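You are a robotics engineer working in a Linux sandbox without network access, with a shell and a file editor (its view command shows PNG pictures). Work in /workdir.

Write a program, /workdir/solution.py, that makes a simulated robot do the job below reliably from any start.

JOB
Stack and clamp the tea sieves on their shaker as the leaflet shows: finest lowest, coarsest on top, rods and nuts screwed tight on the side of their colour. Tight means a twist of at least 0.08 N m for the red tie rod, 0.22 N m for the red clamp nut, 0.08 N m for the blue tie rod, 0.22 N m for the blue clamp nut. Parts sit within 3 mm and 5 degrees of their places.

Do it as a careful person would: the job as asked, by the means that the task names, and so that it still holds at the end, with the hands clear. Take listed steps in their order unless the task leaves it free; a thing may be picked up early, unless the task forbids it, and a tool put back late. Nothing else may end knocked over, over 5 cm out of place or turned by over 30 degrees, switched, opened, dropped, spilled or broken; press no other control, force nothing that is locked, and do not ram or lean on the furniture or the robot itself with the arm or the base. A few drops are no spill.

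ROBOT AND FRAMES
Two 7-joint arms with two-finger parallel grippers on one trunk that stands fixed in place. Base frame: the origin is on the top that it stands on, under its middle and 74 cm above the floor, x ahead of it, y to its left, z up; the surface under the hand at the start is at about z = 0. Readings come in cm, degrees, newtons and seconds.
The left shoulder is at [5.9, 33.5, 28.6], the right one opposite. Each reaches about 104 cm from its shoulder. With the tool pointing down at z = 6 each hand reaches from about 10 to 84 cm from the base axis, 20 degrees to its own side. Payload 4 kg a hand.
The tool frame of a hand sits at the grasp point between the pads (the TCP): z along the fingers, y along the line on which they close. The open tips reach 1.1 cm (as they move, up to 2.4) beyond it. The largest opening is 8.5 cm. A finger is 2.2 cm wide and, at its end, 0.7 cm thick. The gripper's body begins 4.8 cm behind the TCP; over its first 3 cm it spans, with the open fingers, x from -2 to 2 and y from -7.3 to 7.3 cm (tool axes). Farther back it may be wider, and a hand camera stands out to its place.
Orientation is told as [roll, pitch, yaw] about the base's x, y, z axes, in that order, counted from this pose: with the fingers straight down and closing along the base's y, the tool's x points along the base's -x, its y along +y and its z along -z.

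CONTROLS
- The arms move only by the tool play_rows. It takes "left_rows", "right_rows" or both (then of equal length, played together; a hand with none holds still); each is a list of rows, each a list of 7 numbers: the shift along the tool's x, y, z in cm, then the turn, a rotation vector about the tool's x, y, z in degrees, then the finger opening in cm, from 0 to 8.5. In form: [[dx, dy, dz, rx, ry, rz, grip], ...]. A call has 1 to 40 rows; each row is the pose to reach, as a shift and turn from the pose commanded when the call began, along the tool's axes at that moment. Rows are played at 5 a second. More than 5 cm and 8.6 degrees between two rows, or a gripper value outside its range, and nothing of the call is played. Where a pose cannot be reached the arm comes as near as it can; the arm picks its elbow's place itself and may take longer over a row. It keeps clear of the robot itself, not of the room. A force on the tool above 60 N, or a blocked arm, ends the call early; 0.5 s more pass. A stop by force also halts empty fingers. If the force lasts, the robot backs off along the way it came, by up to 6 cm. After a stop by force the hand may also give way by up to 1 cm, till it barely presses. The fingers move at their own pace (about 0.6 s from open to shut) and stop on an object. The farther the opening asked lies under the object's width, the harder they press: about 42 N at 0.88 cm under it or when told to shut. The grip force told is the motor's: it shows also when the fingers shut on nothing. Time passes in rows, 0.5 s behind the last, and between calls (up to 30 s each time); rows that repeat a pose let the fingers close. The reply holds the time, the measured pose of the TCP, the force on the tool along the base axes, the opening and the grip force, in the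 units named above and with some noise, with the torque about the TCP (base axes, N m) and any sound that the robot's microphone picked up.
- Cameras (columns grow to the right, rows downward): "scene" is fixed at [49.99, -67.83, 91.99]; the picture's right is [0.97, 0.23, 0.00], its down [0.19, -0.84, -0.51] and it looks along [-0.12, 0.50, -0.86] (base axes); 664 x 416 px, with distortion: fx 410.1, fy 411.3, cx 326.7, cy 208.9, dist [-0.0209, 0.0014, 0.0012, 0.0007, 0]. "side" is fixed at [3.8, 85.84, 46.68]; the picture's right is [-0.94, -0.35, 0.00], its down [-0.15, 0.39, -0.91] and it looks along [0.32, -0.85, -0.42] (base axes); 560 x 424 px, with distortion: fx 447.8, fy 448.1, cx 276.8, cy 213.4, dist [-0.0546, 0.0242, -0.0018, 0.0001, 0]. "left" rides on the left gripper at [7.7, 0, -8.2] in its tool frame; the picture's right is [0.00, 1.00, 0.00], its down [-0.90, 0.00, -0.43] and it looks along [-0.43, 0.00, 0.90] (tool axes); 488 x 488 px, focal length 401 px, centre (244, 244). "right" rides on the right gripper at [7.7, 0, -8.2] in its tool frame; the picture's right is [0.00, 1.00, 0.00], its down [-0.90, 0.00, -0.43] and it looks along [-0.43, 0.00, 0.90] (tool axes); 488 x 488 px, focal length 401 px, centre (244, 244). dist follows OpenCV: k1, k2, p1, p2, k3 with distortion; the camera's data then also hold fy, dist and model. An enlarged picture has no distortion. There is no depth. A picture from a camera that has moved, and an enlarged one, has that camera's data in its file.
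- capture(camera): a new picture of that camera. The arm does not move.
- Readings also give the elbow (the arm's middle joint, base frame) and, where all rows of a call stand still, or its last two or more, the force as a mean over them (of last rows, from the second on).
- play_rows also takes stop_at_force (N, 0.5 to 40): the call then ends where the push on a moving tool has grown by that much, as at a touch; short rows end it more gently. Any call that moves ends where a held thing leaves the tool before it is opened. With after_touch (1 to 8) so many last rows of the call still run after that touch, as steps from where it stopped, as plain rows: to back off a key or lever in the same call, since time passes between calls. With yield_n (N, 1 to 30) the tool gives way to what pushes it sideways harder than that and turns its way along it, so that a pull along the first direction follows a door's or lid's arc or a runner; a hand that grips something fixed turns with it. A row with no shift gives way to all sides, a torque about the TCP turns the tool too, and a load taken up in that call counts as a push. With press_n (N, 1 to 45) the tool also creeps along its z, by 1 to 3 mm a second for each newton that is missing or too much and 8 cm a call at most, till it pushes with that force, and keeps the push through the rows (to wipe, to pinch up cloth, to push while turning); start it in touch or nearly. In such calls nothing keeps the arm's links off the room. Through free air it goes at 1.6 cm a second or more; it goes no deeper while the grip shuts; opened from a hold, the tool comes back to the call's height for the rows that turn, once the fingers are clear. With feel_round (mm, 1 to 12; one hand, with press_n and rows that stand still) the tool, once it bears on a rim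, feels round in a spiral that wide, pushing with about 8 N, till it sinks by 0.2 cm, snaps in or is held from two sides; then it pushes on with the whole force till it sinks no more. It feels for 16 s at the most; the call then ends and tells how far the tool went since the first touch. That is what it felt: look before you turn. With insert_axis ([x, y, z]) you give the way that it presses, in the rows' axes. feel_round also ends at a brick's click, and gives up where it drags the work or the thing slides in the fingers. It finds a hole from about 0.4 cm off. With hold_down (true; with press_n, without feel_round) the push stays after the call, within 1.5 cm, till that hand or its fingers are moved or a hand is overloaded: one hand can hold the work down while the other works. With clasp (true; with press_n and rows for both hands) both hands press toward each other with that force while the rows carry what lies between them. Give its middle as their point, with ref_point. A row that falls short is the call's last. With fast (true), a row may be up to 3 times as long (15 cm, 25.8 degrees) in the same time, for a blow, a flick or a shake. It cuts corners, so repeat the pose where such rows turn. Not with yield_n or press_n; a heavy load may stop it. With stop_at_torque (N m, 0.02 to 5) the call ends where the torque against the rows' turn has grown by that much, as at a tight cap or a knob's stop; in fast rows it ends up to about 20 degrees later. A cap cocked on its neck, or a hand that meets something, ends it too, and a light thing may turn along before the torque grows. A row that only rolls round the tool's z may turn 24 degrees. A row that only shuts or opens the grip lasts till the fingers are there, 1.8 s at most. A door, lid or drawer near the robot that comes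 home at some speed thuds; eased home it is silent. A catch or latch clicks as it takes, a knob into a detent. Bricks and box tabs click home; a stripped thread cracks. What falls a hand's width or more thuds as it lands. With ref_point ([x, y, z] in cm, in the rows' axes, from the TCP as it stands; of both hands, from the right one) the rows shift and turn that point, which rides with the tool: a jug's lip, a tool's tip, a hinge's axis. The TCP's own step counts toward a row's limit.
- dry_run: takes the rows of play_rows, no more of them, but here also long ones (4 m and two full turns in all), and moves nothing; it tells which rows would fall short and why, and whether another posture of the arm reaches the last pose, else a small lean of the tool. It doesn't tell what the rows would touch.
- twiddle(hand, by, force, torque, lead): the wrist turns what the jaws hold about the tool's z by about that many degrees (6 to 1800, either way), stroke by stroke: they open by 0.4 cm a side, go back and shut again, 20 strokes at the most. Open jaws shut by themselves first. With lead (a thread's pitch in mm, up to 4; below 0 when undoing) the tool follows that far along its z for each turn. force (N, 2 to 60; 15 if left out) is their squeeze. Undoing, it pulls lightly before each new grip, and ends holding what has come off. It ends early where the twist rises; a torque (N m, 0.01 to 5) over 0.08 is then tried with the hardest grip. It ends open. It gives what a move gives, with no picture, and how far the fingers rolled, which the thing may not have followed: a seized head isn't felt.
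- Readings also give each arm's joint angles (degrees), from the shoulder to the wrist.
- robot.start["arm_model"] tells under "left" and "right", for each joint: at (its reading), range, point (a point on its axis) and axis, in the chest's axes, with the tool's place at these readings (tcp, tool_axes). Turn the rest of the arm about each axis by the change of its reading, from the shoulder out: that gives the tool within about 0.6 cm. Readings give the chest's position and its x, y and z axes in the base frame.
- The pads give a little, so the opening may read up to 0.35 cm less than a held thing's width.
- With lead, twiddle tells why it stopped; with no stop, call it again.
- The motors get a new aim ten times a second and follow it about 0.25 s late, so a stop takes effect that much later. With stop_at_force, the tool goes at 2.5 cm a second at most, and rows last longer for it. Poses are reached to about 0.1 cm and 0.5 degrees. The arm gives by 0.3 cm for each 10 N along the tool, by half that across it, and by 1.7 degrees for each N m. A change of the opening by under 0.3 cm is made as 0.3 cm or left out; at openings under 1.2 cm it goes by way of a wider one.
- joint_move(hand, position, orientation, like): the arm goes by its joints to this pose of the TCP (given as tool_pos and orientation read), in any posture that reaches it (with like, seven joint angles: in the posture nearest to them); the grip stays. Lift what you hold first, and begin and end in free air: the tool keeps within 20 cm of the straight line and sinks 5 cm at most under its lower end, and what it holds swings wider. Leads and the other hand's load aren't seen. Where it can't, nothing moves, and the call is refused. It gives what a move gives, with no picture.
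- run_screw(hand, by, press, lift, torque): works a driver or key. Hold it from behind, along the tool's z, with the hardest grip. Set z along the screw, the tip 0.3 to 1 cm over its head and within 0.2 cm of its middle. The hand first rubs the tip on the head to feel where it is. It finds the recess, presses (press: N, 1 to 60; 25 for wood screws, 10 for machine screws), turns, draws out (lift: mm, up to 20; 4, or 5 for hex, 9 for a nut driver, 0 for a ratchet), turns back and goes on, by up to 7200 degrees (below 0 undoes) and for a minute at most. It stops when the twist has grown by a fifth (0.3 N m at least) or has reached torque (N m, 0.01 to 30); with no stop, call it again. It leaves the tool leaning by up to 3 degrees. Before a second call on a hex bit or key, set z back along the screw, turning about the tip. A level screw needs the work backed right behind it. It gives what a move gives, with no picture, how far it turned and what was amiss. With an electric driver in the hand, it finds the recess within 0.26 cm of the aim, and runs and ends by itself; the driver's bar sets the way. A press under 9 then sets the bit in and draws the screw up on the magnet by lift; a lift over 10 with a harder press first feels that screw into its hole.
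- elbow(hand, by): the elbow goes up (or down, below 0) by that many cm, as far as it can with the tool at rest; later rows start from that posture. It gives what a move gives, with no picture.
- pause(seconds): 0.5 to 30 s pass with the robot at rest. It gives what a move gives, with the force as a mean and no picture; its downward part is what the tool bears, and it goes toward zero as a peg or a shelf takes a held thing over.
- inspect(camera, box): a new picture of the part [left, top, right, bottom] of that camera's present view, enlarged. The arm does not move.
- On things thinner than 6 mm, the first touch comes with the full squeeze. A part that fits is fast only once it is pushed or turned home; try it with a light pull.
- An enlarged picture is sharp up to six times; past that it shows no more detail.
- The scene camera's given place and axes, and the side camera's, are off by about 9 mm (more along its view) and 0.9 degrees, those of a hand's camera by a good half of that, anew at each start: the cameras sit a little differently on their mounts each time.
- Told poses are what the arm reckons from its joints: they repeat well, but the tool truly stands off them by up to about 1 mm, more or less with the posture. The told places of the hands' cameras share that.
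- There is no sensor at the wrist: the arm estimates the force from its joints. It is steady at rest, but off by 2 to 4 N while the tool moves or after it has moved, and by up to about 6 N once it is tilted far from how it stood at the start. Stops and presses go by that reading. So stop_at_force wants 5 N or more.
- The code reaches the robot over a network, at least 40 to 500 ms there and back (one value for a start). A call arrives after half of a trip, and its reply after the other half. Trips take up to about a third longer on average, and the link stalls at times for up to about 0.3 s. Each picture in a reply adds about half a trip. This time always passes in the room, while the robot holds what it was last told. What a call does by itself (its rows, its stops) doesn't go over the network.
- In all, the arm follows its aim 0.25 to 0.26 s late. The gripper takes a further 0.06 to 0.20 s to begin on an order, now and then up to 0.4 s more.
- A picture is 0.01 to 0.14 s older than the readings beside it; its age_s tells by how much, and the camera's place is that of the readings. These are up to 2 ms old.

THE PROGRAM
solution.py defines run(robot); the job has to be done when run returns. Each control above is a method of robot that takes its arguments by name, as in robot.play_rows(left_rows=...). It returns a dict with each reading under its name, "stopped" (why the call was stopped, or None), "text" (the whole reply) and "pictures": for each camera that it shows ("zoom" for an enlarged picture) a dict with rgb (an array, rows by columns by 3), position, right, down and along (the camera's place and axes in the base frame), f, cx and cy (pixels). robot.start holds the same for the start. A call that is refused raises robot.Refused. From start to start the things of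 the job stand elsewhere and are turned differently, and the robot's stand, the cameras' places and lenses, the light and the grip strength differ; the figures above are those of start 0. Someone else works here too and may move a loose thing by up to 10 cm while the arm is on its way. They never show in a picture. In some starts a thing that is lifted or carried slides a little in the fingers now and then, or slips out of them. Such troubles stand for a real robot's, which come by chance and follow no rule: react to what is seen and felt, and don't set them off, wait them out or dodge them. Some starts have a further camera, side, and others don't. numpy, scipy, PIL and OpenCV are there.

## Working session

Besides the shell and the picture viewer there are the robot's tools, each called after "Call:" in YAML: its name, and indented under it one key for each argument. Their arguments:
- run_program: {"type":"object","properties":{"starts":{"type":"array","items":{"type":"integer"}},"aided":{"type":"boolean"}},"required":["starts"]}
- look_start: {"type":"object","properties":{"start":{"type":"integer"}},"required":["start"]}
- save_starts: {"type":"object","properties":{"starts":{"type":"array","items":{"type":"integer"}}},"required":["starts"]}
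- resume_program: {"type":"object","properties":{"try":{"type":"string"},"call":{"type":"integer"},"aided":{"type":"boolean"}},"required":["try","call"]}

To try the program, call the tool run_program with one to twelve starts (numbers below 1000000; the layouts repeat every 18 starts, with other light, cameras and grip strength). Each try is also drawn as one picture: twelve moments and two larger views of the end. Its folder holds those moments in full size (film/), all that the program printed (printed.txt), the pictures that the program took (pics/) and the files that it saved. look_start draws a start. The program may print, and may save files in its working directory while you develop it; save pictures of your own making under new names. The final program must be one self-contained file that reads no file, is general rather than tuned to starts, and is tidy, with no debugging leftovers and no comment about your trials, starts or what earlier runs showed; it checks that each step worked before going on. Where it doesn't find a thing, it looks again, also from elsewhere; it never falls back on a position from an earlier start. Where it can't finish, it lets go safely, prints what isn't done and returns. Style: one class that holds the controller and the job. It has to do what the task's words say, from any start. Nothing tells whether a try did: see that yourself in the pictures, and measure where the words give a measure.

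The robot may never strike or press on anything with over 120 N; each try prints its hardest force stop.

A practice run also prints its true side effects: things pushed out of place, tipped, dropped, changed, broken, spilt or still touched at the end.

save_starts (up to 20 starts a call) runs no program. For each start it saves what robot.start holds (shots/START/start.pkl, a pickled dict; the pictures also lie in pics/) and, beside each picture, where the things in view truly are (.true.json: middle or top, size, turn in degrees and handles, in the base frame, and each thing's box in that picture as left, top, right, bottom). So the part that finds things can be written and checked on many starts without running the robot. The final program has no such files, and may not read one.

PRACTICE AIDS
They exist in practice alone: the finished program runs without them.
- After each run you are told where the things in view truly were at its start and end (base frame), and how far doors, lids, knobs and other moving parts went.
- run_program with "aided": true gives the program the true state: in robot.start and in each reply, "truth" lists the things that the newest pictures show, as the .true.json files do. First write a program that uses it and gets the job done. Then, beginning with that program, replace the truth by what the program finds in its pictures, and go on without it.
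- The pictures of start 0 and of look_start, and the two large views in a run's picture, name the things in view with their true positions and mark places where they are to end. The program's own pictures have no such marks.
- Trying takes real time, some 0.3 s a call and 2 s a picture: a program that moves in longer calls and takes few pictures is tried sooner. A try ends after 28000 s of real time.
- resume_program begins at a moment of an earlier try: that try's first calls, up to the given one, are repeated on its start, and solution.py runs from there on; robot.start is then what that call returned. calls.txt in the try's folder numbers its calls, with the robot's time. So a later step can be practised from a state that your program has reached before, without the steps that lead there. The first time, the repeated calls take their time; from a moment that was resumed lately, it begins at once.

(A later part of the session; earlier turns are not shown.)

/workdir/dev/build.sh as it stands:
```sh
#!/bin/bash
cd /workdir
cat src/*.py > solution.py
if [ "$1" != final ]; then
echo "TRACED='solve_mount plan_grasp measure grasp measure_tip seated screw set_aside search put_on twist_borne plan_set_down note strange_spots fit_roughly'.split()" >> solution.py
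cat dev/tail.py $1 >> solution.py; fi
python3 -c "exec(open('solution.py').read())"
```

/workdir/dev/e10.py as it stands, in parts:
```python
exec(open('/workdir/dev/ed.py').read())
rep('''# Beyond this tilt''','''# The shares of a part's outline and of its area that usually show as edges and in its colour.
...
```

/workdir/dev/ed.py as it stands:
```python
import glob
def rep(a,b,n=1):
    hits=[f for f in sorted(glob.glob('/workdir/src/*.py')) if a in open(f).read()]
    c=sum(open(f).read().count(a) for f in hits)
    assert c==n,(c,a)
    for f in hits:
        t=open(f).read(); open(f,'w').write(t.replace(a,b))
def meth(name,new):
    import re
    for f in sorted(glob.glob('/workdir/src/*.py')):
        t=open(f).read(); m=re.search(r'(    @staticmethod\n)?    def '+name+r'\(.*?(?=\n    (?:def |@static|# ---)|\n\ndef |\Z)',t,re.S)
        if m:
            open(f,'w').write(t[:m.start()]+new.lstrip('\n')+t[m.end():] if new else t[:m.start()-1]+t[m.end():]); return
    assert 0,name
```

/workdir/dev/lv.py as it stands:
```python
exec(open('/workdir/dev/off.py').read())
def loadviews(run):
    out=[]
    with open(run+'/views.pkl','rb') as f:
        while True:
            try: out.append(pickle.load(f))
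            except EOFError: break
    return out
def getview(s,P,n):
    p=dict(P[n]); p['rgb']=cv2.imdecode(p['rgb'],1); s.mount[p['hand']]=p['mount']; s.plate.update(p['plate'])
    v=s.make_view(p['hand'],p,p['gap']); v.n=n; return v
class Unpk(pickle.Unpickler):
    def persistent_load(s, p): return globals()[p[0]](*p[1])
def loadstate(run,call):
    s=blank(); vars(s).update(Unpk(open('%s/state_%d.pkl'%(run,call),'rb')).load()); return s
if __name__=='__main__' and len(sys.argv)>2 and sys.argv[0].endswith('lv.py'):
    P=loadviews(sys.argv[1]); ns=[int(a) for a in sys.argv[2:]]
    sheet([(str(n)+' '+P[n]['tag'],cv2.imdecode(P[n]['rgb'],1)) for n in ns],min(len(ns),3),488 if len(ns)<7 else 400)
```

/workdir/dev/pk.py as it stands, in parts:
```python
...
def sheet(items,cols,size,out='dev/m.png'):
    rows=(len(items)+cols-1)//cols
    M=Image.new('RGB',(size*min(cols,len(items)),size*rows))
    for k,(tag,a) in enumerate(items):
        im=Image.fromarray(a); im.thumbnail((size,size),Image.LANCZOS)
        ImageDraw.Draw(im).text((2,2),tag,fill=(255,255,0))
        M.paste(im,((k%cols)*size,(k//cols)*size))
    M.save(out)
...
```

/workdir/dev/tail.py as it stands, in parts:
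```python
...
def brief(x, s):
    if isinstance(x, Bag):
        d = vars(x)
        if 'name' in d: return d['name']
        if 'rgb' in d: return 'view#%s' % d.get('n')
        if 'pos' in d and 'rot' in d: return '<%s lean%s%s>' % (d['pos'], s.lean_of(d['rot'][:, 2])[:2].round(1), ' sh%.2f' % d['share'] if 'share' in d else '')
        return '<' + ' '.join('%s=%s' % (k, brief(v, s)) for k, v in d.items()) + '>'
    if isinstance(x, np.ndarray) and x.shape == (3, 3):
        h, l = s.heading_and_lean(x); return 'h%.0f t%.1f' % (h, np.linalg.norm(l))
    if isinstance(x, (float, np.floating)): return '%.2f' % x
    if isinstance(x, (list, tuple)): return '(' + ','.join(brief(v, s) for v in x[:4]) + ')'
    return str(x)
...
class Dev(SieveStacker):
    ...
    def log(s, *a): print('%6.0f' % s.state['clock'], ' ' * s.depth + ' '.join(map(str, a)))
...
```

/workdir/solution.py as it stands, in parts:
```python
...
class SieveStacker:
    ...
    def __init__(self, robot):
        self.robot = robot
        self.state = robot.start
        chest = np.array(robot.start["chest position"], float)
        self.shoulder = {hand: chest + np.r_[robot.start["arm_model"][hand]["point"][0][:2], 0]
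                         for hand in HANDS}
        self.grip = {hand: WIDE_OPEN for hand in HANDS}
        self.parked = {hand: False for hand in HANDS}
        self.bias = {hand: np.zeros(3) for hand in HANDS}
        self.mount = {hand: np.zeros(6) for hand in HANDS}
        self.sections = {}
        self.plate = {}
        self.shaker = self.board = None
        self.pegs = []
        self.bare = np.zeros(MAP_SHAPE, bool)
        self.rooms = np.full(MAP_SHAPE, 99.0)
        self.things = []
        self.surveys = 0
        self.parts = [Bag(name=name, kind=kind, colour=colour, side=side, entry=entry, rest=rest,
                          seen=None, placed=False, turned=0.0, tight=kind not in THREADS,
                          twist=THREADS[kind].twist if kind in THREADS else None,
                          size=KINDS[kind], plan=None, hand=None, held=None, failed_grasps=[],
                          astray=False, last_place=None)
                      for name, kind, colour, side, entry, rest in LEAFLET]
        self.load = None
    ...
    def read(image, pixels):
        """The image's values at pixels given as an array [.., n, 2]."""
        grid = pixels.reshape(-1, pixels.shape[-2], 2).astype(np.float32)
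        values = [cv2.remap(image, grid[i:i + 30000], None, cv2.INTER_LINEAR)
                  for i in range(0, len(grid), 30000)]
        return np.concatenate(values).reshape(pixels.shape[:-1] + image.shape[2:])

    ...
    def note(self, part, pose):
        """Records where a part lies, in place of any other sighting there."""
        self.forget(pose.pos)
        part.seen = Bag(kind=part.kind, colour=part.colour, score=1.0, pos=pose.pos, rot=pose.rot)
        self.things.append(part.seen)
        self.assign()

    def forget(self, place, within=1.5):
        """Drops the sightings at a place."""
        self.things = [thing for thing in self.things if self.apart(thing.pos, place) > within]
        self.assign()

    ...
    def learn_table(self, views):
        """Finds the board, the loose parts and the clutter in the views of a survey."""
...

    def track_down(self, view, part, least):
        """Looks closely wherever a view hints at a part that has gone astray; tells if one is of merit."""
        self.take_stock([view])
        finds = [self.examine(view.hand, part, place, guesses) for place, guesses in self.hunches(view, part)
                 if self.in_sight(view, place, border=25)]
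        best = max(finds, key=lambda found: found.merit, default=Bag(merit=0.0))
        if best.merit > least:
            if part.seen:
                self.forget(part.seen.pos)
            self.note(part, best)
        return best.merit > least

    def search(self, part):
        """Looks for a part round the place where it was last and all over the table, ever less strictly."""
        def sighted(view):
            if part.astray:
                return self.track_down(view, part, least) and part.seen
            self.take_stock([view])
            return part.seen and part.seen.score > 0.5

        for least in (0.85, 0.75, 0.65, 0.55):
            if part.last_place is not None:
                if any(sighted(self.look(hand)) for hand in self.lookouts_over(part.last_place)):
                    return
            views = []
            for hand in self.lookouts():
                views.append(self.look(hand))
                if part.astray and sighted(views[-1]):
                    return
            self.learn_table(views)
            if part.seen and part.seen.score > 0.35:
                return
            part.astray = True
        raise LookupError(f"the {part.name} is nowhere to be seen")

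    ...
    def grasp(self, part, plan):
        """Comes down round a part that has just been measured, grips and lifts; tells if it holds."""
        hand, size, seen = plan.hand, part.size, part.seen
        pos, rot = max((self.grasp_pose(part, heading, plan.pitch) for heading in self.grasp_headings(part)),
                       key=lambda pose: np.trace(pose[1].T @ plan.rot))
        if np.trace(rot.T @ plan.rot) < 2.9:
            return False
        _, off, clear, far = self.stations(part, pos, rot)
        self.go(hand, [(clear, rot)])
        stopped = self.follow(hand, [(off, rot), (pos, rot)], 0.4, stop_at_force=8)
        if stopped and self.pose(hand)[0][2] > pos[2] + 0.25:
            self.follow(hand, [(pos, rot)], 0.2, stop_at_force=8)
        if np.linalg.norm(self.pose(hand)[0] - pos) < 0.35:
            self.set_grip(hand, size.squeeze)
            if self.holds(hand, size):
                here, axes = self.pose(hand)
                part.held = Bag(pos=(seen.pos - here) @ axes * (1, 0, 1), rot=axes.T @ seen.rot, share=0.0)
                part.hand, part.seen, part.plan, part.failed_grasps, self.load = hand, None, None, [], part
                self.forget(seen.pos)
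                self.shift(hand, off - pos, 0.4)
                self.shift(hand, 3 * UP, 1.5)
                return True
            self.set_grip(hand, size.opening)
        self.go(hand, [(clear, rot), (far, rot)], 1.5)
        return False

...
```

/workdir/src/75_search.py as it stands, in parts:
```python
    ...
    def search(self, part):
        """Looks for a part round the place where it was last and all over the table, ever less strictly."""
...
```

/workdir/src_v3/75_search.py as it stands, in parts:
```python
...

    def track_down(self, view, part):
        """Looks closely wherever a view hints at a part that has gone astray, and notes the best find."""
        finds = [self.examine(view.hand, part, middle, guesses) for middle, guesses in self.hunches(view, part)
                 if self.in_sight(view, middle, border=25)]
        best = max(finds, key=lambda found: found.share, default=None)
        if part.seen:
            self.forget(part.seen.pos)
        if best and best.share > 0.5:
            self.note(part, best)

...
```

```bash
cd /workdir && cat > dev/e11.py <<'E'
exec(open('/workdir/dev/ed.py').read())
rep('def track_down(self, view, part, least):','def track_down(self, view, part):')
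rep('''        if best.merit > least:
            if part.seen:
                self.forget(part.seen.pos)
            self.note(part, best)
        return best.merit > least
''','''        if best.merit < 0.85 - 0.1 * min(part.searches, 3):
            return False
        if part.seen:
            self.forget(part.seen.pos)
        self.note(part, best)
        return True
''')
rep('self.track_down(view, part, least) and','self.track_down(view, part) and')
rep('for least in (0.85, 0.75, 0.65, 0.55):','while part.searches < 5:')
rep('''            self.learn_table(views)
            if part.seen and''','''            self.learn_table(views)
            part.searches += 1
            if part.seen and''')
rep('astray=False, last_place=None)','astray=False, last_place=None, searches=0)')
rep('''                part.hand, part.seen, part.plan, part.failed_grasps, self.load = hand, None, None, [], part
''','''                part.seen, part.plan, part.failed_grasps, part.searches = None, None, [], 0
                part.hand, self.load = hand, part
''')
E
python3 dev/e11.py; sed -i "s/ strange_spots fit_roughly'/ strange_spots examine'/" dev/build.sh
python3 - <<'E'
t=open('/workdir/dev/tail.py').read()
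t=t.replace("""' sh%.2f' % d['share'] if 'share' in d else '')""","""(' sh%.2f' % d['share'] if 'share' in d else '') + (' m%.2f' % d['merit'] if 'merit' in d else ''))""")
t=t.replace("if isinstance(x, (list, tuple)): return '(' +","if isinstance(x, list) and len(x) > 8: return '..'\n    if isinstance(x, (list, tuple)): return '(' +")
open('/workdir/dev/tail.py','w').write(t)
E
dev/build.sh dev/x_toss.py; python3 -m pyflakes solution.py 2>&1 | head
```

```text
python3.13: No module named pyflakes
```

Call:
run_program:
  starts: [0,5,9,13,17]
  aided: true

```text
start 0: the program ran to its end; ended at 1170 s after 421 calls; force stops 0; side effects: sv rod red is still touched; picture: runs/022_start0/film.png
truly, at the start (base frame, cm): steel receiver pan middle [49.3, 12.1, 1.3], turned 22.0 degrees; purple test sieve middle [30.6, 16.5, 1.3], turned -61.0 degrees; blue test sieve middle [12.6, -16.7, 1.3], turned -77.0 degrees; green test sieve middle [46.9, 39.2, 1.3], turned 13.0 degrees; yellow test sieve middle [12.1, 15.2, 1.3], turned 90.0 degrees; orange test sieve middle [14.6, -0.4, 1.3], turned 48.0 degrees; red test sieve middle [23.3, 37.4, 1.3], turned 124.0 degrees; sieve lid middle [54.3, 25.0, 1.4], turned -168.0 degrees; clamp bar middle [54.0, -35.0, 0.6], turned 11.0 degrees; rubber buffer middle [21.4, -8.8, 0.6], turned 109.0 degrees; brass washer middle [27.2, -23.9, 2.0], turned -97.0 degrees; rubber buffer middle [45.6, -52.6, 0.6], turned 87.0 degrees; brass washer middle [26.5, -29.8, 2.0], turned -97.0 degrees; red tie rod middle [32.8, -36.6, 10.1], turned -97.0 degrees; blue tie rod middle [32.1, -42.6, 10.1], turned -97.0 degrees; red clamp nut middle [49.3, -19.5, 0.8], turned 146.0 degrees
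truly, at the end (base frame, cm): steel receiver pan middle [49.3, 12.1, 1.3], turned 22.0 degrees; purple test sieve middle [30.6, 16.5, 1.3], turned -61.0 degrees; blue test sieve middle [12.6, -16.7, 1.3], turned -77.0 degrees; green test sieve middle [46.9, 39.2, 1.3], turned 13.0 degrees; yellow test sieve middle [12.1, 15.2, 1.3], turned 90.0 degrees; orange test sieve middle [14.6, -0.4, 1.3], turned 48.0 degrees; red test sieve middle [23.3, 37.4, 1.3], turned 124.0 degrees; sieve lid middle [54.3, 25.2, 1.4], turned -168.0 degrees; clamp bar middle [54.0, -35.0, 0.6], turned 11.0 degrees; rubber buffer middle [21.4, -8.8, 0.6], turned 109.0 degrees; brass washer middle [27.2, -23.9, 2.0], turned -97.0 degrees; rubber buffer middle [45.6, -52.6, 0.6], turned 87.0 degrees; brass washer middle [26.5, -29.8, 2.0], turned -97.0 degrees; red tie rod middle [32.7, -36.7, 14.6], turned -97.0 degrees; blue tie rod middle [30.0, -57.0, 9.1], turned -88.0 degrees; red clamp nut middle [61.3, 20.2, 1.6], turned 104.0 degrees

start 5: the program ran to its end; ended at 2873 s after 1175 calls; force stops 0; side effects: sv buffer on the floor; picture: runs/022_start5/film.png
truly, at the start (base frame, cm): steel receiver pan middle [42.5, 26.0, 1.3], turned -13.0 degrees; purple test sieve middle [30.8, 28.8, 1.3], turned -45.0 degrees; blue test sieve middle [32.2, 17.9, 1.3], turned -178.0 degrees; green test sieve middle [30.7, 40.7, 1.3], turned -49.0 degrees; yellow test sieve middle [18.4, 18.0, 1.3], turned -22.0 degrees; orange test sieve middle [47.6, -2.0, 1.3], turned 119.0 degrees; red test sieve middle [17.9, 44.4, 1.3], turned 132.0 degrees; sieve lid middle [49.1, 39.4, 1.4], turned 133.0 degrees; clamp bar middle [38.3, -22.6, 0.6], turned -69.0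 degrees; rubber buffer middle [45.2, -37.0, 0.6], turned 106.0 degrees; brass washer middle [19.6, -21.8, 2.0], turned -87.0 degrees; rubber buffer middle [54.0, -30.0, 0.6], turned 58.0 degrees; brass washer middle [20.0, -27.8, 2.0], turned -87.0 degrees; red tie rod middle [27.3, -33.4, 10.1], turned -87.0 degrees; blue tie rod middle [27.7, -39.4, 10.1], turned -87.0 degrees; red clamp nut middle [12.2, 1.4, 0.8], turned 107.0 degrees
truly, at the end (base frame, cm): steel receiver pan middle [42.5, 26.0, 1.3], turned -13.0 degrees; purple test sieve middle [30.8, 28.8, 1.3], turned -45.0 degrees; blue test sieve middle [32.2, 17.9, 1.3], turned -178.0 degrees; green test sieve middle [30.7, 40.7, 1.3], turned -49.0 degrees; yellow test sieve middle [18.4, 18.0, 1.3], turned -22.0 degrees; orange test sieve middle [47.7, -2.1, 1.3], turned 118.0 degrees; red test sieve middle [17.9, 44.4, 1.3], turned 132.0 degrees; sieve lid middle [49.1, 39.4, 1.4], turned 133.0 degrees; clamp bar middle [38.3, -22.6, 0.6], turned -69.0 degrees; rubber buffer middle [45.2, -37.0, 0.6], turned 106.0 degrees; brass washer middle [19.6, -21.8, 2.0], turned -87.0 degrees; rubber buffer middle [21.9, -85.3, -73.0], turned -150.0 degrees; brass washer middle [20.0, -27.8, 2.0], turned -87.0 degrees; red tie rod middle [27.3, -33.4, 10.1], turned -87.0 degrees; blue tie rod middle [27.7, -39.4, 10.1], turned -87.0 degrees; red clamp nut middle [51.3, -53.7, 1.6], turned -35.0 degrees

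start 9: the program ran to its end; ended at 2368 s after 1140 calls; force stops 0; side effects: sv rod red is still touched; sv sieve was dropped, not set down; sv lid was dropped, not set down; picture: runs/022_start9/film.png
truly, at the start (base frame, cm): steel receiver pan middle [47.9, 5.5, 1.3], turned -91.0 degrees; purple test sieve middle [33.5, 8.2, 1.3], turned -38.0 degrees; blue test sieve middle [15.0, -8.2, 1.3], turned -155.0 degrees; green test sieve middle [31.2, 27.7, 1.3], turned -108.0 degrees; yellow test sieve middle [20.9, 10.9, 1.3], turned -43.0 degrees; orange test sieve middle [46.0, -34.4, 1.3], turned 57.0 degrees; red test sieve middle [8.7, 17.4, 1.3], turned -2.0 degrees; sieve lid middle [54.9, 19.6, 1.4], turned -128.0 degrees; clamp bar middle [42.3, -54.8, 0.6], turned 116.0 degrees; rubber buffer middle [54.0, -41.3, 0.6], turned 94.0 degrees; brass washer middle [23.4, -34.4, 2.0], turned -101.0 degrees; rubber buffer middle [22.6, -23.5, 0.6], turned 36.0 degrees; brass washer middle [22.2, -40.3, 2.0], turned -101.0 degrees; red tie rod middle [28.0, -47.5, 10.1], turned -101.0 degrees; blue tie rod middle [26.9, -53.4, 10.1], turned -101.0 degrees; red clamp nut middle [15.4, -17.9, 0.8], turned -49.0 degrees
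truly, at the end (base frame, cm): steel receiver pan middle [47.9, 5.5, 1.3], turned -91.0 degrees; purple test sieve middle [33.4, 8.1, 1.3], turned -38.0 degrees; blue test sieve middle [15.0, -8.2, 1.3], turned -155.0 degrees; green test sieve middle [31.2, 27.7, 1.3], turned -108.0 degrees; yellow test sieve middle [20.9, 10.9, 1.3], turned -43.0 degrees; orange test sieve middle [34.0, -67.0, 1.3], turned -105.0 degrees; red test sieve middle [8.7, 17.4, 1.3], turned -2.0 degrees; sieve lid middle [46.0, 20.9, 1.4], turned -122.0 degrees; clamp bar middle [42.3, -54.8, 0.6], turned 116.0 degrees; rubber buffer middle [54.0, -41.3, 0.6], turned 94.0 degrees; brass washer middle [23.3, -34.4, 2.0], turned -101.0 degrees; rubber buffer middle [24.0, 0.9, 0.6], turned -21.0 degrees; brass washer middle [33.4, -76.7, 0.2], turned -136.0 degrees; red tie rod middle [28.0, -47.5, 14.6], turned -101.0 degrees; blue tie rod middle [26.9, -53.4, 10.1], turned -101.0 degrees; red clamp nut middle [38.1, 11.6, 0.8], turned 60.0 degrees

start 13: the program ran to its end; ended at 2218 s after 941 calls; force stops 0; side effects: sv washer is still touched; picture: runs/022_start13/film.png
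truly, at the start (base frame, cm): steel receiver pan middle [53.4, -5.6, 1.3], turned 156.0 degrees; purple test sieve middle [28.9, 4.6, 1.3], turned -30.0 degrees; blue test sieve middle [18.4, -20.3, 1.3], turned -64.0 degrees; green test sieve middle [33.8, 18.6, 1.3], turned 87.0 degrees; yellow test sieve middle [19.3, -9.4, 1.3], turned -4.0 degrees; orange test sieve middle [36.8, -7.4, 1.3], turned -46.0 degrees; red test sieve middle [14.6, 11.5, 1.3], turned 135.0 degrees; sieve lid middle [55.6, 10.6, 1.4], turned 18.0 degrees; clamp bar middle [20.7, -70.2, 0.6], turned -155.0 degrees; rubber buffer middle [20.8, -42.0, 0.6], turned 65.0 degrees; brass washer middle [30.6, -42.2, 2.0], turned -85.0 degrees; rubber buffer middle [36.4, -49.0, 1.6], turned 119.0 degrees; brass washer middle [31.2, -48.1, 2.0], turned -85.0 degrees; red tie rod middle [38.7, -53.5, 10.1], turned -85.0 degrees; blue tie rod middle [39.2, -59.5, 10.1], turned -85.0 degrees; red clamp nut middle [50.0, -35.5, 0.8], turned 58.0 degrees
truly, at the end (base frame, cm): steel receiver pan middle [53.4, -5.6, 1.3], turned 156.0 degrees; purple test sieve middle [28.9, 4.6, 1.3], turned -30.0 degrees; blue test sieve middle [18.4, -20.3, 1.3], turned -64.0 degrees; green test sieve middle [33.8, 18.6, 1.3], turned 87.0 degrees; yellow test sieve middle [19.3, -9.4, 1.3], turned -4.0 degrees; orange test sieve middle [36.8, -7.4, 1.3], turned -46.0 degrees; red test sieve middle [14.6, 11.5, 1.3], turned 135.0 degrees; sieve lid middle [55.6, 10.6, 1.4], turned 18.0 degrees; clamp bar middle [20.7, -70.2, 0.6], turned -155.0 degrees; rubber buffer middle [34.2, -16.4, 5.6], turned -142.0 degrees; brass washer middle [30.6, -42.2, 2.0], turned -85.0 degrees; rubber buffer middle [44.1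, 3.0, 0.6], turned 151.0 degrees; brass washer middle [34.6, -46.2, 38.1], turned -24.0 degrees; red tie rod middle [38.7, -53.5, 10.1], turned -85.0 degrees; blue tie rod middle [39.2, -59.5, 10.1], turned -85.0 degrees; red clamp nut middle [47.8, -24.5, 0.8], turned -55.0 degrees

start 17: the program ran to its end; ended at 2688 s after 1220 calls; force stops 0; side effects: sv rod red was dropped, not set down; sv sieve was dropped, not set down; sv lid was dropped, not set down; picture: runs/022_start17/film.png
truly, at the start (base frame, cm): steel receiver pan middle [48.6, -2.7, 1.3], turned 154.0 degrees; purple test sieve middle [34.0, 15.4, 1.3], turned -48.0 degrees; blue test sieve middle [14.6, -7.1, 1.3], turned 155.0 degrees; green test sieve middle [30.5, 28.0, 1.3], turned -69.0 degrees; yellow test sieve middle [22.2, 14.2, 1.3], turned -15.0 degrees; orange test sieve middle [35.8, 3.0, 1.3], turned -45.0 degrees; red test sieve middle [4.8, 20.3, 1.3], turned -51.0 degrees; sieve lid middle [47.9, 22.3, 1.4], turned -42.0 degrees; clamp bar middle [49.7, -19.3, 0.6], turned -114.0 degrees; rubber buffer middle [19.6, -29.4, 0.6], turned 18.0 degrees; brass washer middle [39.4, -37.7, 2.0], turned -104.0 degrees; rubber buffer middle [53.0, -37.2, 0.6], turned -22.0 degrees; brass washer middle [37.9, -43.5, 2.0], turned -104.0 degrees; red tie rod middle [43.3, -51.0, 10.1], turned -104.0 degrees; blue tie rod middle [41.9, -56.8, 10.1], turned -104.0 degrees; red clamp nut middle [27.6, -42.5, 0.8], turned -156.0 degrees
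truly, at the end (base frame, cm): steel receiver pan middle [48.6, -2.7, 1.3], turned 154.0 degrees; purple test sieve middle [34.0, 15.4, 1.3], turned -48.0 degrees; blue test sieve middle [16.0, -8.9, 1.3], turned 160.0 degrees; green test sieve middle [30.5, 28.0, 1.3], turned -69.0 degrees; yellow test sieve middle [22.2, 14.2, 1.3], turned -15.0 degrees; orange test sieve middle [35.8, 2.9, 1.3], turned -45.0 degrees; red test sieve middle [4.8, 20.3, 1.3], turned -51.0 degrees; sieve lid middle [52.0, 25.0, 1.4], turned -35.0 degrees; clamp bar middle [49.7, -19.3, 0.6], turned -114.0 degrees; rubber buffer middle [19.6, -29.4, 0.6], turned 18.0 degrees; brass washer middle [39.2, -67.5, 0.2], turned 171.0 degrees; rubber buffer middle [42.0, 33.0, 0.6], turned 83.0 degrees; brass washer middle [37.9, -43.5, 2.0], turned -104.0 degrees; red tie rod middle [27.7, -67.6, 1.0], turned 34.0 degrees; blue tie rod middle [41.9, -56.8, 10.1], turned -104.0 degrees; red clamp nut middle [58.1, -53.1, 0.8], turned -168.0 degrees
```

```bash
cd /workdir && cat > dev/ts.py <<'E'
import sys,re,glob
for d in sorted(glob.glob('/workdir/runs/'+sys.argv[1])):
    print('##',d.split('/')[-1]); out=[]; last=None
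    for l in open(d+'/log.txt'):
        w=l.split()
        if '=====' in l:
            name=l.split('=====')[1].split('call')[0].strip()
            if name!=last: out.append('\n%s @%s:'%(name,w[0]))
            last=name
        elif ' TOSS' in l or ' DROP' in l: out.append('\n   toss@%s'%w[0])
        elif ' TRUTH' in l:
            x='T'+'/'.join(re.findall(r'\], (\d+)\)',l))
            if out[-1]!=x: out.append(x)
        elif ' note ' in l and 'sh' in l.split('lean')[1]:
            a,b=map(float,re.search(r'lean\[(.*?)\]',l).group(1).split()); out.append('n%.0f,%s'%((a*a+b*b)**.5,re.search(r' m([\d.]+)',l).group(1)))
        elif re.search(r'\d grasp ',l): out.append('g%s%s'%(re.search(r'pitch=(\S+)',l).group(1),'+' if 'True' in l else '!' if 'RAISED' in l else 'x'))
        elif 'plan_set_down' in l: out.append('sd'+l.strip().split(',')[-1][:-1][:40])
        elif 'INHAND' in l: out.append('H'+'/'.join(re.findall(r', (\d+)\)',l)))
        elif re.search(r'\d seated',l): out.append('SEAT'+w[-1][0])
        elif l.startswith('Setback') or 'FAILED' in l or 'Error' in l and 'Lookup' not in l:
            x='['+l.strip().replace('Setback: ','').replace('the ','')[:50]+']'
            if x not in out[-2:]: out.append(x)
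    for l in ' '.join(out).split('\n'): print(l[:int(sys.argv[2]) if len(sys.argv)>2 else 260])
E
python3 dev/ts.py '022*'
```

```text
## 022_start0

nut of the red rod @163: g0+ H1 
   toss@223 T0 n169,1.11 g0+ H1 
   toss@271 T90 n90,0.97 g0+ sd0 n90,0.92 g-34+ sd0 g-65x g-110x g105x [fingers find no hold on nut of red rod] g95x g-65x g60x n90,0.68 g110x g0+ sd1165 plan_set_down RAISED there is no ro [1165 FAILED there is no room to put red tie rod do] sd1167 plan_set_d
## 022_start13

nut of the red rod @122: g0+ H1 
   toss@178 T180 g0+ H180 
   toss@512 T180 g0+ H180 
   toss@701 T180 n68,0.86 [nut of red rod is out of reach] [840 FAILED could not nut of red rod] 
nut of the blue rod @845: g-19+ H 
   toss@884 n90,0.95 g-34x g0+ H 
   toss@1134 n115,0.91 g-8x g0+ H 
   toss@1617 g0+ H sd0 
buffer of the red rod @1822: g-19+ H1 
   toss@1856 T0/0 n0,1.00 g0+ H0 
   toss@1918 T0/0 n0,1.01 g-8+ H0 
   toss@2091 T0/0 n0,1.00 g0+ H0 sd0 
washer of the red rod @2151: g0+ H1 [joint_move was refused: it found no way there; not] sd0 sd0 [joint_move was refused: it found no way there; not] sd0 sd0 [joint_move was refused: it found no way there; not] [2201 FAILED could not washer of red rod] sd0 [jo
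## 022_start17

nut of the red rod @127: g-4+ H1 
   toss@177 T0 n180,1.02 g0+ H1 
   toss@230 T180 n0,0.82 g0+ H179 
   toss@536 T0 g-26+ H1 sd0 
nut of the blue rod @730: g0+ H 
   toss@772 n0,0.91 g0+ H 
   toss@829 n171,1.18 g0+ H 
   toss@879 n169,1.15 g0+ H sd0 
buffer of the red rod @947: g0+ H0 
   toss@987 T0/0 n0,1.01 g0+ H0 
   toss@1035 T0/0 n0,0.88 g0+ H1 
   toss@1090 T0/0 n0,0.96 g0+ H0 sd0 
washer of the red rod @1135: g0+ H1 
   toss@1170 T0/0 g0x T0/0 g0x g0x T0/0 g0x g0x T0/0 g0x [fingers find no hold on washer of red rod] T0/0 g0x g-4x T0/0 g-19x g0x T0/0 g0x g0x [fingers find no hold on washer of red rod] T0/0 g0x T0/0 g0x T0/0 g0x T0/0 g0x g-4x T0/0 g20x [fingers find no hold 
lid @2110: g0+ H0 
   toss@2156 T0 n0,0.93 g0+ H0 
   toss@2200 T0 n0,0.97 g0+ H0 sd0 
blue sieve @2245: g0+ H0 
   toss@2293 T0 n0,1.00 g0+ H0 
   toss@2330 T0 n0,1.04 g0+ H0 sd0 
red tie rod @2378: g0+ H0 
   toss@2426 T92 n93,0.84 g-95+ H92 
   toss@2684
## 022_start5

nut of the red rod @121: g-8+ H1 
   toss@176 T90 n90,0.98 [left hand did not get to its place (out of reach)] [394 FAILED could not nut of red rod] 
nut of the blue rod @407: g0+ H 
   toss@444 n0,0.93 g-4x [left hand did not get to its place (stopped in row] g-26+ H 
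   toss@560 n90,0.93 g0x g-105x g100x [play_rows was refused: row 1 steps farther than a ] g100x g100x g135x n67,1.06 g35x g-34x [fingers find no hold on nut of blue rod] g-19x n94,1.05 g110x g-45x g50x g110x g-60x [fingers find no hold on nut of blue rod] g-3
buffer of the red rod @1528: g0+ H0 
   toss@1563 T0/90 n107,0.87 g45x g0x g15x n90,0.75 g65x g55x g-60x [fingers find no hold on buffer of red rod] g75x g70x g-70x g-70x [fingers find no hold on buffer of red rod] g-30x n90,0.79 g-85x [play_rows was refused: row 1 steps farther than a ] n98,0.69
## 022_start9

nut of the red rod @123: g0+ H1 
   toss@167 T0 n126,1.03 g-25x g40x n109,0.98 g115x g105x g-65x [fingers find no hold on nut of red rod] g-105x n92,1.07 g-105x n93,0.94 [left hand did not get to its place (out of reach)] [539 FAILED could not nut of red rod] 
nut of the blue rod @544: g0+ H 
   toss@578 n0,0.85 g0+ H 
   toss@641 n180,0.94 g0+ H 
   toss@684 n90,0.90 g60+ sd0 g0+ H sd0 
buffer of the red rod @794: g0+ H0 [play_rows was refused: row 1 steps farther than a ] sd0 g0+ H0 
   toss@885 T0/0 n0,1.00 g0+ H0 
   toss@926 T0/0 n0,0.94 g0+ H0 
   toss@966 T0/0 n0,0.98 g0+ H1 sd0 
washer of the red rod @1016: g-13+ H2 
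   toss@1064 T0/0 n0,0.79 g0x T0/0 g0x T0/0 g0x T0/0 g0x g-4x g10x [fingers find no hold on washer of red rod] T0/0 g0x g-19x g0x g-19x T0/0 g0x T0/0 g0x [fingers find no hold on washer of red rod] T0/0 g0x T0/0 g0x g0x g10x g30x T0/0 g30x [fingers find no hol
lid @1957: g0+ H0 
   toss@1983 T0 n0,0.90 g0+ H0 
   toss@2028 T0 n0,0.96 g0+ H0 sd0 
orange sieve @2089: g0+ H0 
   toss@2124 T0 n0,1.04 g0+ H0 
   toss@2177 T0 g0+ H0 sd0 
red tie rod @2343: g0+ H0 
', part.name, ' @s.cur: [ValueError: high <= 0]
```

```bash
cd /workdir && awk '$1>=1170 && $1<=1250' runs/022_start17/log.txt | grep -v "^S\|plan_grasp" | cut -c1-190 | head -20; awk '$1>=1064 && $1<=1500' runs/022_start9/log.txt | grep "note\|TRUTH\| grasp\|\* " | cut -c1-190 | head -8; grep -h -B3 -m1 "row 1 steps" runs/022_start{5,9}/log.txt | cut -c1-330;  grep -h -B4 -m1 "joint_move was" runs/022_start13/log.txt | cut -c1-250
```

```text
  1170 TOSS [ 36.   -67.    23.61] 0.0
  1171 * 511 play_rows right [ 36.1  -66.97  23.74] F [-1.9, 0.6, -1.7] gap 8.52 q7 3.7  {'heard': 'thud'}
  1171 ===== washer of the red rod call 511
  1174 TRUTH [([36.5, -66.7, 0.2], 0), ([37.9, -43.5, 2.0], 0)]
  1174 stock [141] red_tie_rod:None washer_of_the_red_rod:[ 36.5 -66.7   0. ]0.79
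  1174 strange_spots view#141 washer of the red rod -> ([ 36.63 -66.85   1.2 ])
  1177 measure view#142 washer <[ 36.56 -66.77   0.49] lean[8.4 6.3] sh0.60> 0.00 0.30 -> <[ 36.56 -66.77   0.5 ] lean[8.5 6.4] sh0.59>
  1177 examine right washer of the red rod [ 36.54 -66.74   0.22] .. -> <[ 36.56 -66.77   0.5 ] lean[8.5 6.4] sh0.59 m0.67>
  1184 stock [143] red_tie_rod:None
  1184 strange_spots view#143 washer of the red rod -> ([ 36.58 -66.59   1.2 ])
  1187 measure view#144 washer <[ 36.49 -66.73   0.25] lean[-6.8  5.6] sh0.74> 0.00 0.30 -> <[ 36.49 -66.73   0.24] lean[-6.8  5.6] sh0.74>
  1187 examine right washer of the red rod [ 36.5  -66.74   0.18] .. -> <[ 36.49 -66.73   0.24] lean[-6.8  5.6] sh0.74 m0.84>
  1197 stock [145] red_tie_rod:[ 43.4 -51.1   1. ]0.81
  1197 strange_spots view#145 washer of the red rod -> ([ 36.36 -66.8    1.2 ],[ 73.   -60.67   1.2 ])
  1200 measure view#146 washer <[ 36.55 -66.72   0.16] lean[ 5.7 -9.1] sh0.73> 0.00 0.30 -> <[ 36.52 -66.74   0.01] lean[ 0. -0.] sh0.62>
  1200 examine right washer of the red rod [ 36.54 -66.73   0.19] .. -> <[ 36.52 -66.74   0.01] lean[ 0. -0.] sh0.62 m0.71>
  1202 measure view#147 washer <[ 75.01 -59.98   0.28] lean[-2.1 42.6] sh0.63> 0.00 0.30 -> <[ 74.58 -59.31   0.68] lean[ 1.6 43. ] sh0.59>
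  1202 examine right washer of the red rod [ 73.   -60.67   1.2 ] .. -> <[ 74.58 -59.31   0.68] lean[ 1.6 43. ] sh0.59 m0.00>
  1217 stock [148] red_tie_rod:[ 43.4 -51.1   1. ]0.81
  1217 strange_spots view#148 washer of the red rod -> ([ 35.06 -13.29   3.7 ],[ 27.34 -24.54   1.2 ])
  1066 * 498 play_rows right [ 32.12 -75.06  21.55] F [-0.7, -1.1, -1.5] gap 8.52 q7 -6.3  {'heard': 'thud'}
  1069 TRUTH [([23.4, -34.4, 2.0], 0), ([32.5, -75.4, 0.2], 0)]
  1224 note washer of the red rod <[ 32.5  -75.34   0.01] lean[-0.  0.] sh0.69 m0.79> -> None
  1246 grasp washer of the red rod <hand=right heading=45.00 pitch=0 rot=h45 t0.1 cost=1.45 gap=0.29> -> False
  1250 TRUTH [([23.4, -34.4, 2.0], 0), ([32.4, -75.3, 0.2], 0)]
  1269 grasp washer of the red rod <hand=right heading=342.00 pitch=0 rot=h-18 t0.0 cost=2.26 gap=0.29> -> False
  1275 TRUTH [([23.4, -34.4, 2.0], 0), ([32.3, -75.4, 0.2], 0)]
  1293 grasp washer of the red rod <hand=right heading=81.00 pitch=0 rot=h81 t0.0 cost=2.81 gap=0.29> -> False
   735 grasp nut of the blue rod <hand=left heading=91.06 pitch=100 rot=h91 t24.1 cost=27.16 gap=0.60> -> False
   735 plan_grasp nut of the blue rod -> <hand=left heading=269.97 pitch=-150 rot=h-90 t14.7 cost=31.69 gap=1.74>
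   737 ! 274 left hand out of reach, approached as far as the arm can: row 5 (row 5: joint 6 at its end (1 is at the shoulder); short by 2.5 cm and 0.0 degrees) [-89.8, 51.1, 3.0, 46.4, -1.3, 117.7, 2.3] [ 5.23 79.16 25.58]
   737 !! 275 play_rows play_rows was refused: row 1 steps farther than a row can; nothing moved None [([5.25, 79.15, 25.59], 8.51)] None
--
   823 held view#95 True [-0.08  0.01  2.75] [-0.1  0.2] sh0.93 gap 2.12 bias [-0.03 -0.02  0.02]
   823 INHAND [('rubber buffer', 0)]
   833 ! 366 left hand out of reach, approached as far as the arm can: row 31 (row 31: joint 4 at its end (1 is at the shoulder); short by 1.2 cm and 1.0 degrees) [-35.8, 57.5, -85.8, 145.0, 91.9, 62.7, -117.7] [35.6  25.12  7.68]
   833 !! 367 play_rows play_rows was refused: row 1 steps farther than a row can; nothing moved None [([35.63, 25.14, 7.66], 2.12)] None
  2178 grasp washer of the red rod <hand=right heading=270.00 pitch=0 rot=h-90 t0.0 cost=1.43 gap=0.69> -> True
  2180 held view#290 True [0.04 0.   2.01] [-0.3  0.6] sh0.96 gap 2.49 bias [-0.04  0.03 -0.14]
  2180 INHAND [('brass washer', 1)]
  2185 ! 899 right hand out of reach, approached as far as the arm can: row 15 (row 15: joint 4 at its end (1 is at the shoulder); short by 0.9 cm and 4.0 degrees) [-56.5, 37.3, -64.5, 144.9, -75.6, -36.3, 49.0] [ 39.17 -39.02   8.84]
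  2189 !! 901 joint_move joint_move was refused: it found no way there; nothing moved None [([34.46, -46.21, 40.22], 2.49)] None
```

```bash
cd /workdir && cat > dev/t.py <<'E'
exec(open('/workdir/dev/ex.py').read())
ims={0:[],90:[],180:[]}
for run in sorted(glob.glob('runs/022*')):
    P=loadviews(run)
    for n,p in enumerate(P):
        if p['part']=='nut of the red rod' and p['tag'] in('locate','measure_load'):
            T=[t for t in p['truth'] or [] if t['name']=='red clamp nut']
            if T and np.linalg.norm(T[0]['centre']-p['args'][0])<1.5: ims[90*round(T[0]['tilt']/90)].append(('%s %d %s t%d'%(run[-2:],n,p['tag'],T[0]['tilt']),cv2.imdecode(p['rgb'],1)))
print({k:len(v) for k,v in ims.items()})
sheet(ims[0][:12:3]+ims[90][:8:2]+ims[180][::3][:4],4,330)
E
python3 dev/t.py
```

```text
Traceback (most recent call last):
  File "/workdir/dev/t.py", line 8, in <module>
    if T and np.linalg.norm(T[0]['centre']-p['args'][0])<1.5: ims[90*round(T[0]['tilt']/90)].append(('%s %d %s t%d'%(run[-2:],n,p['tag'],T[0]['tilt']),cv2.imdecode(p['rgb'],1)))
                                           ~~~~~~~~~^^^
IndexError: tuple index out of range
```

View /workdir/dev/m.png

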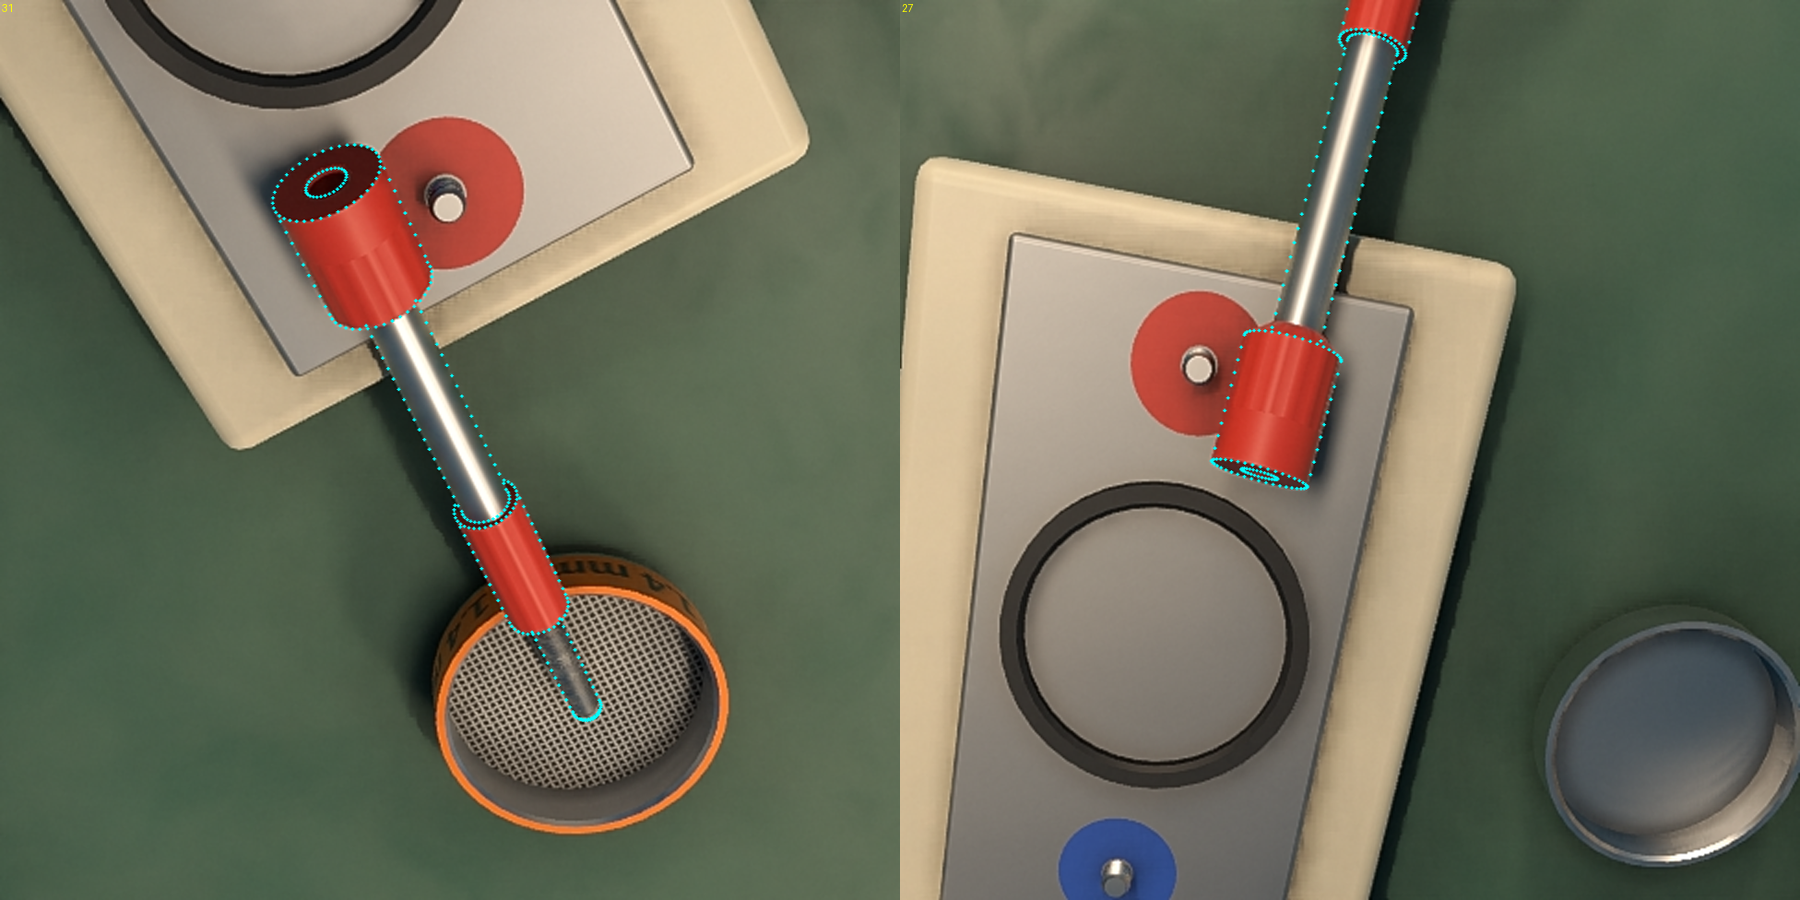

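```bash
cd /workdir && sed -i "s/if T and np/if T and p['args'] and np/" dev/t.py && python3 dev/t.py
```

```text
{0: 26, 90: 0, 180: 11}
```

```bash
cd /workdir && sed -i "s/in('locate','measure_load')/in('locate','measure_load','examine')/; s/<1.5: ims/<2: ims/" dev/t.py && python3 dev/t.py
```

```text
{0: 34, 90: 4, 180: 39}
```

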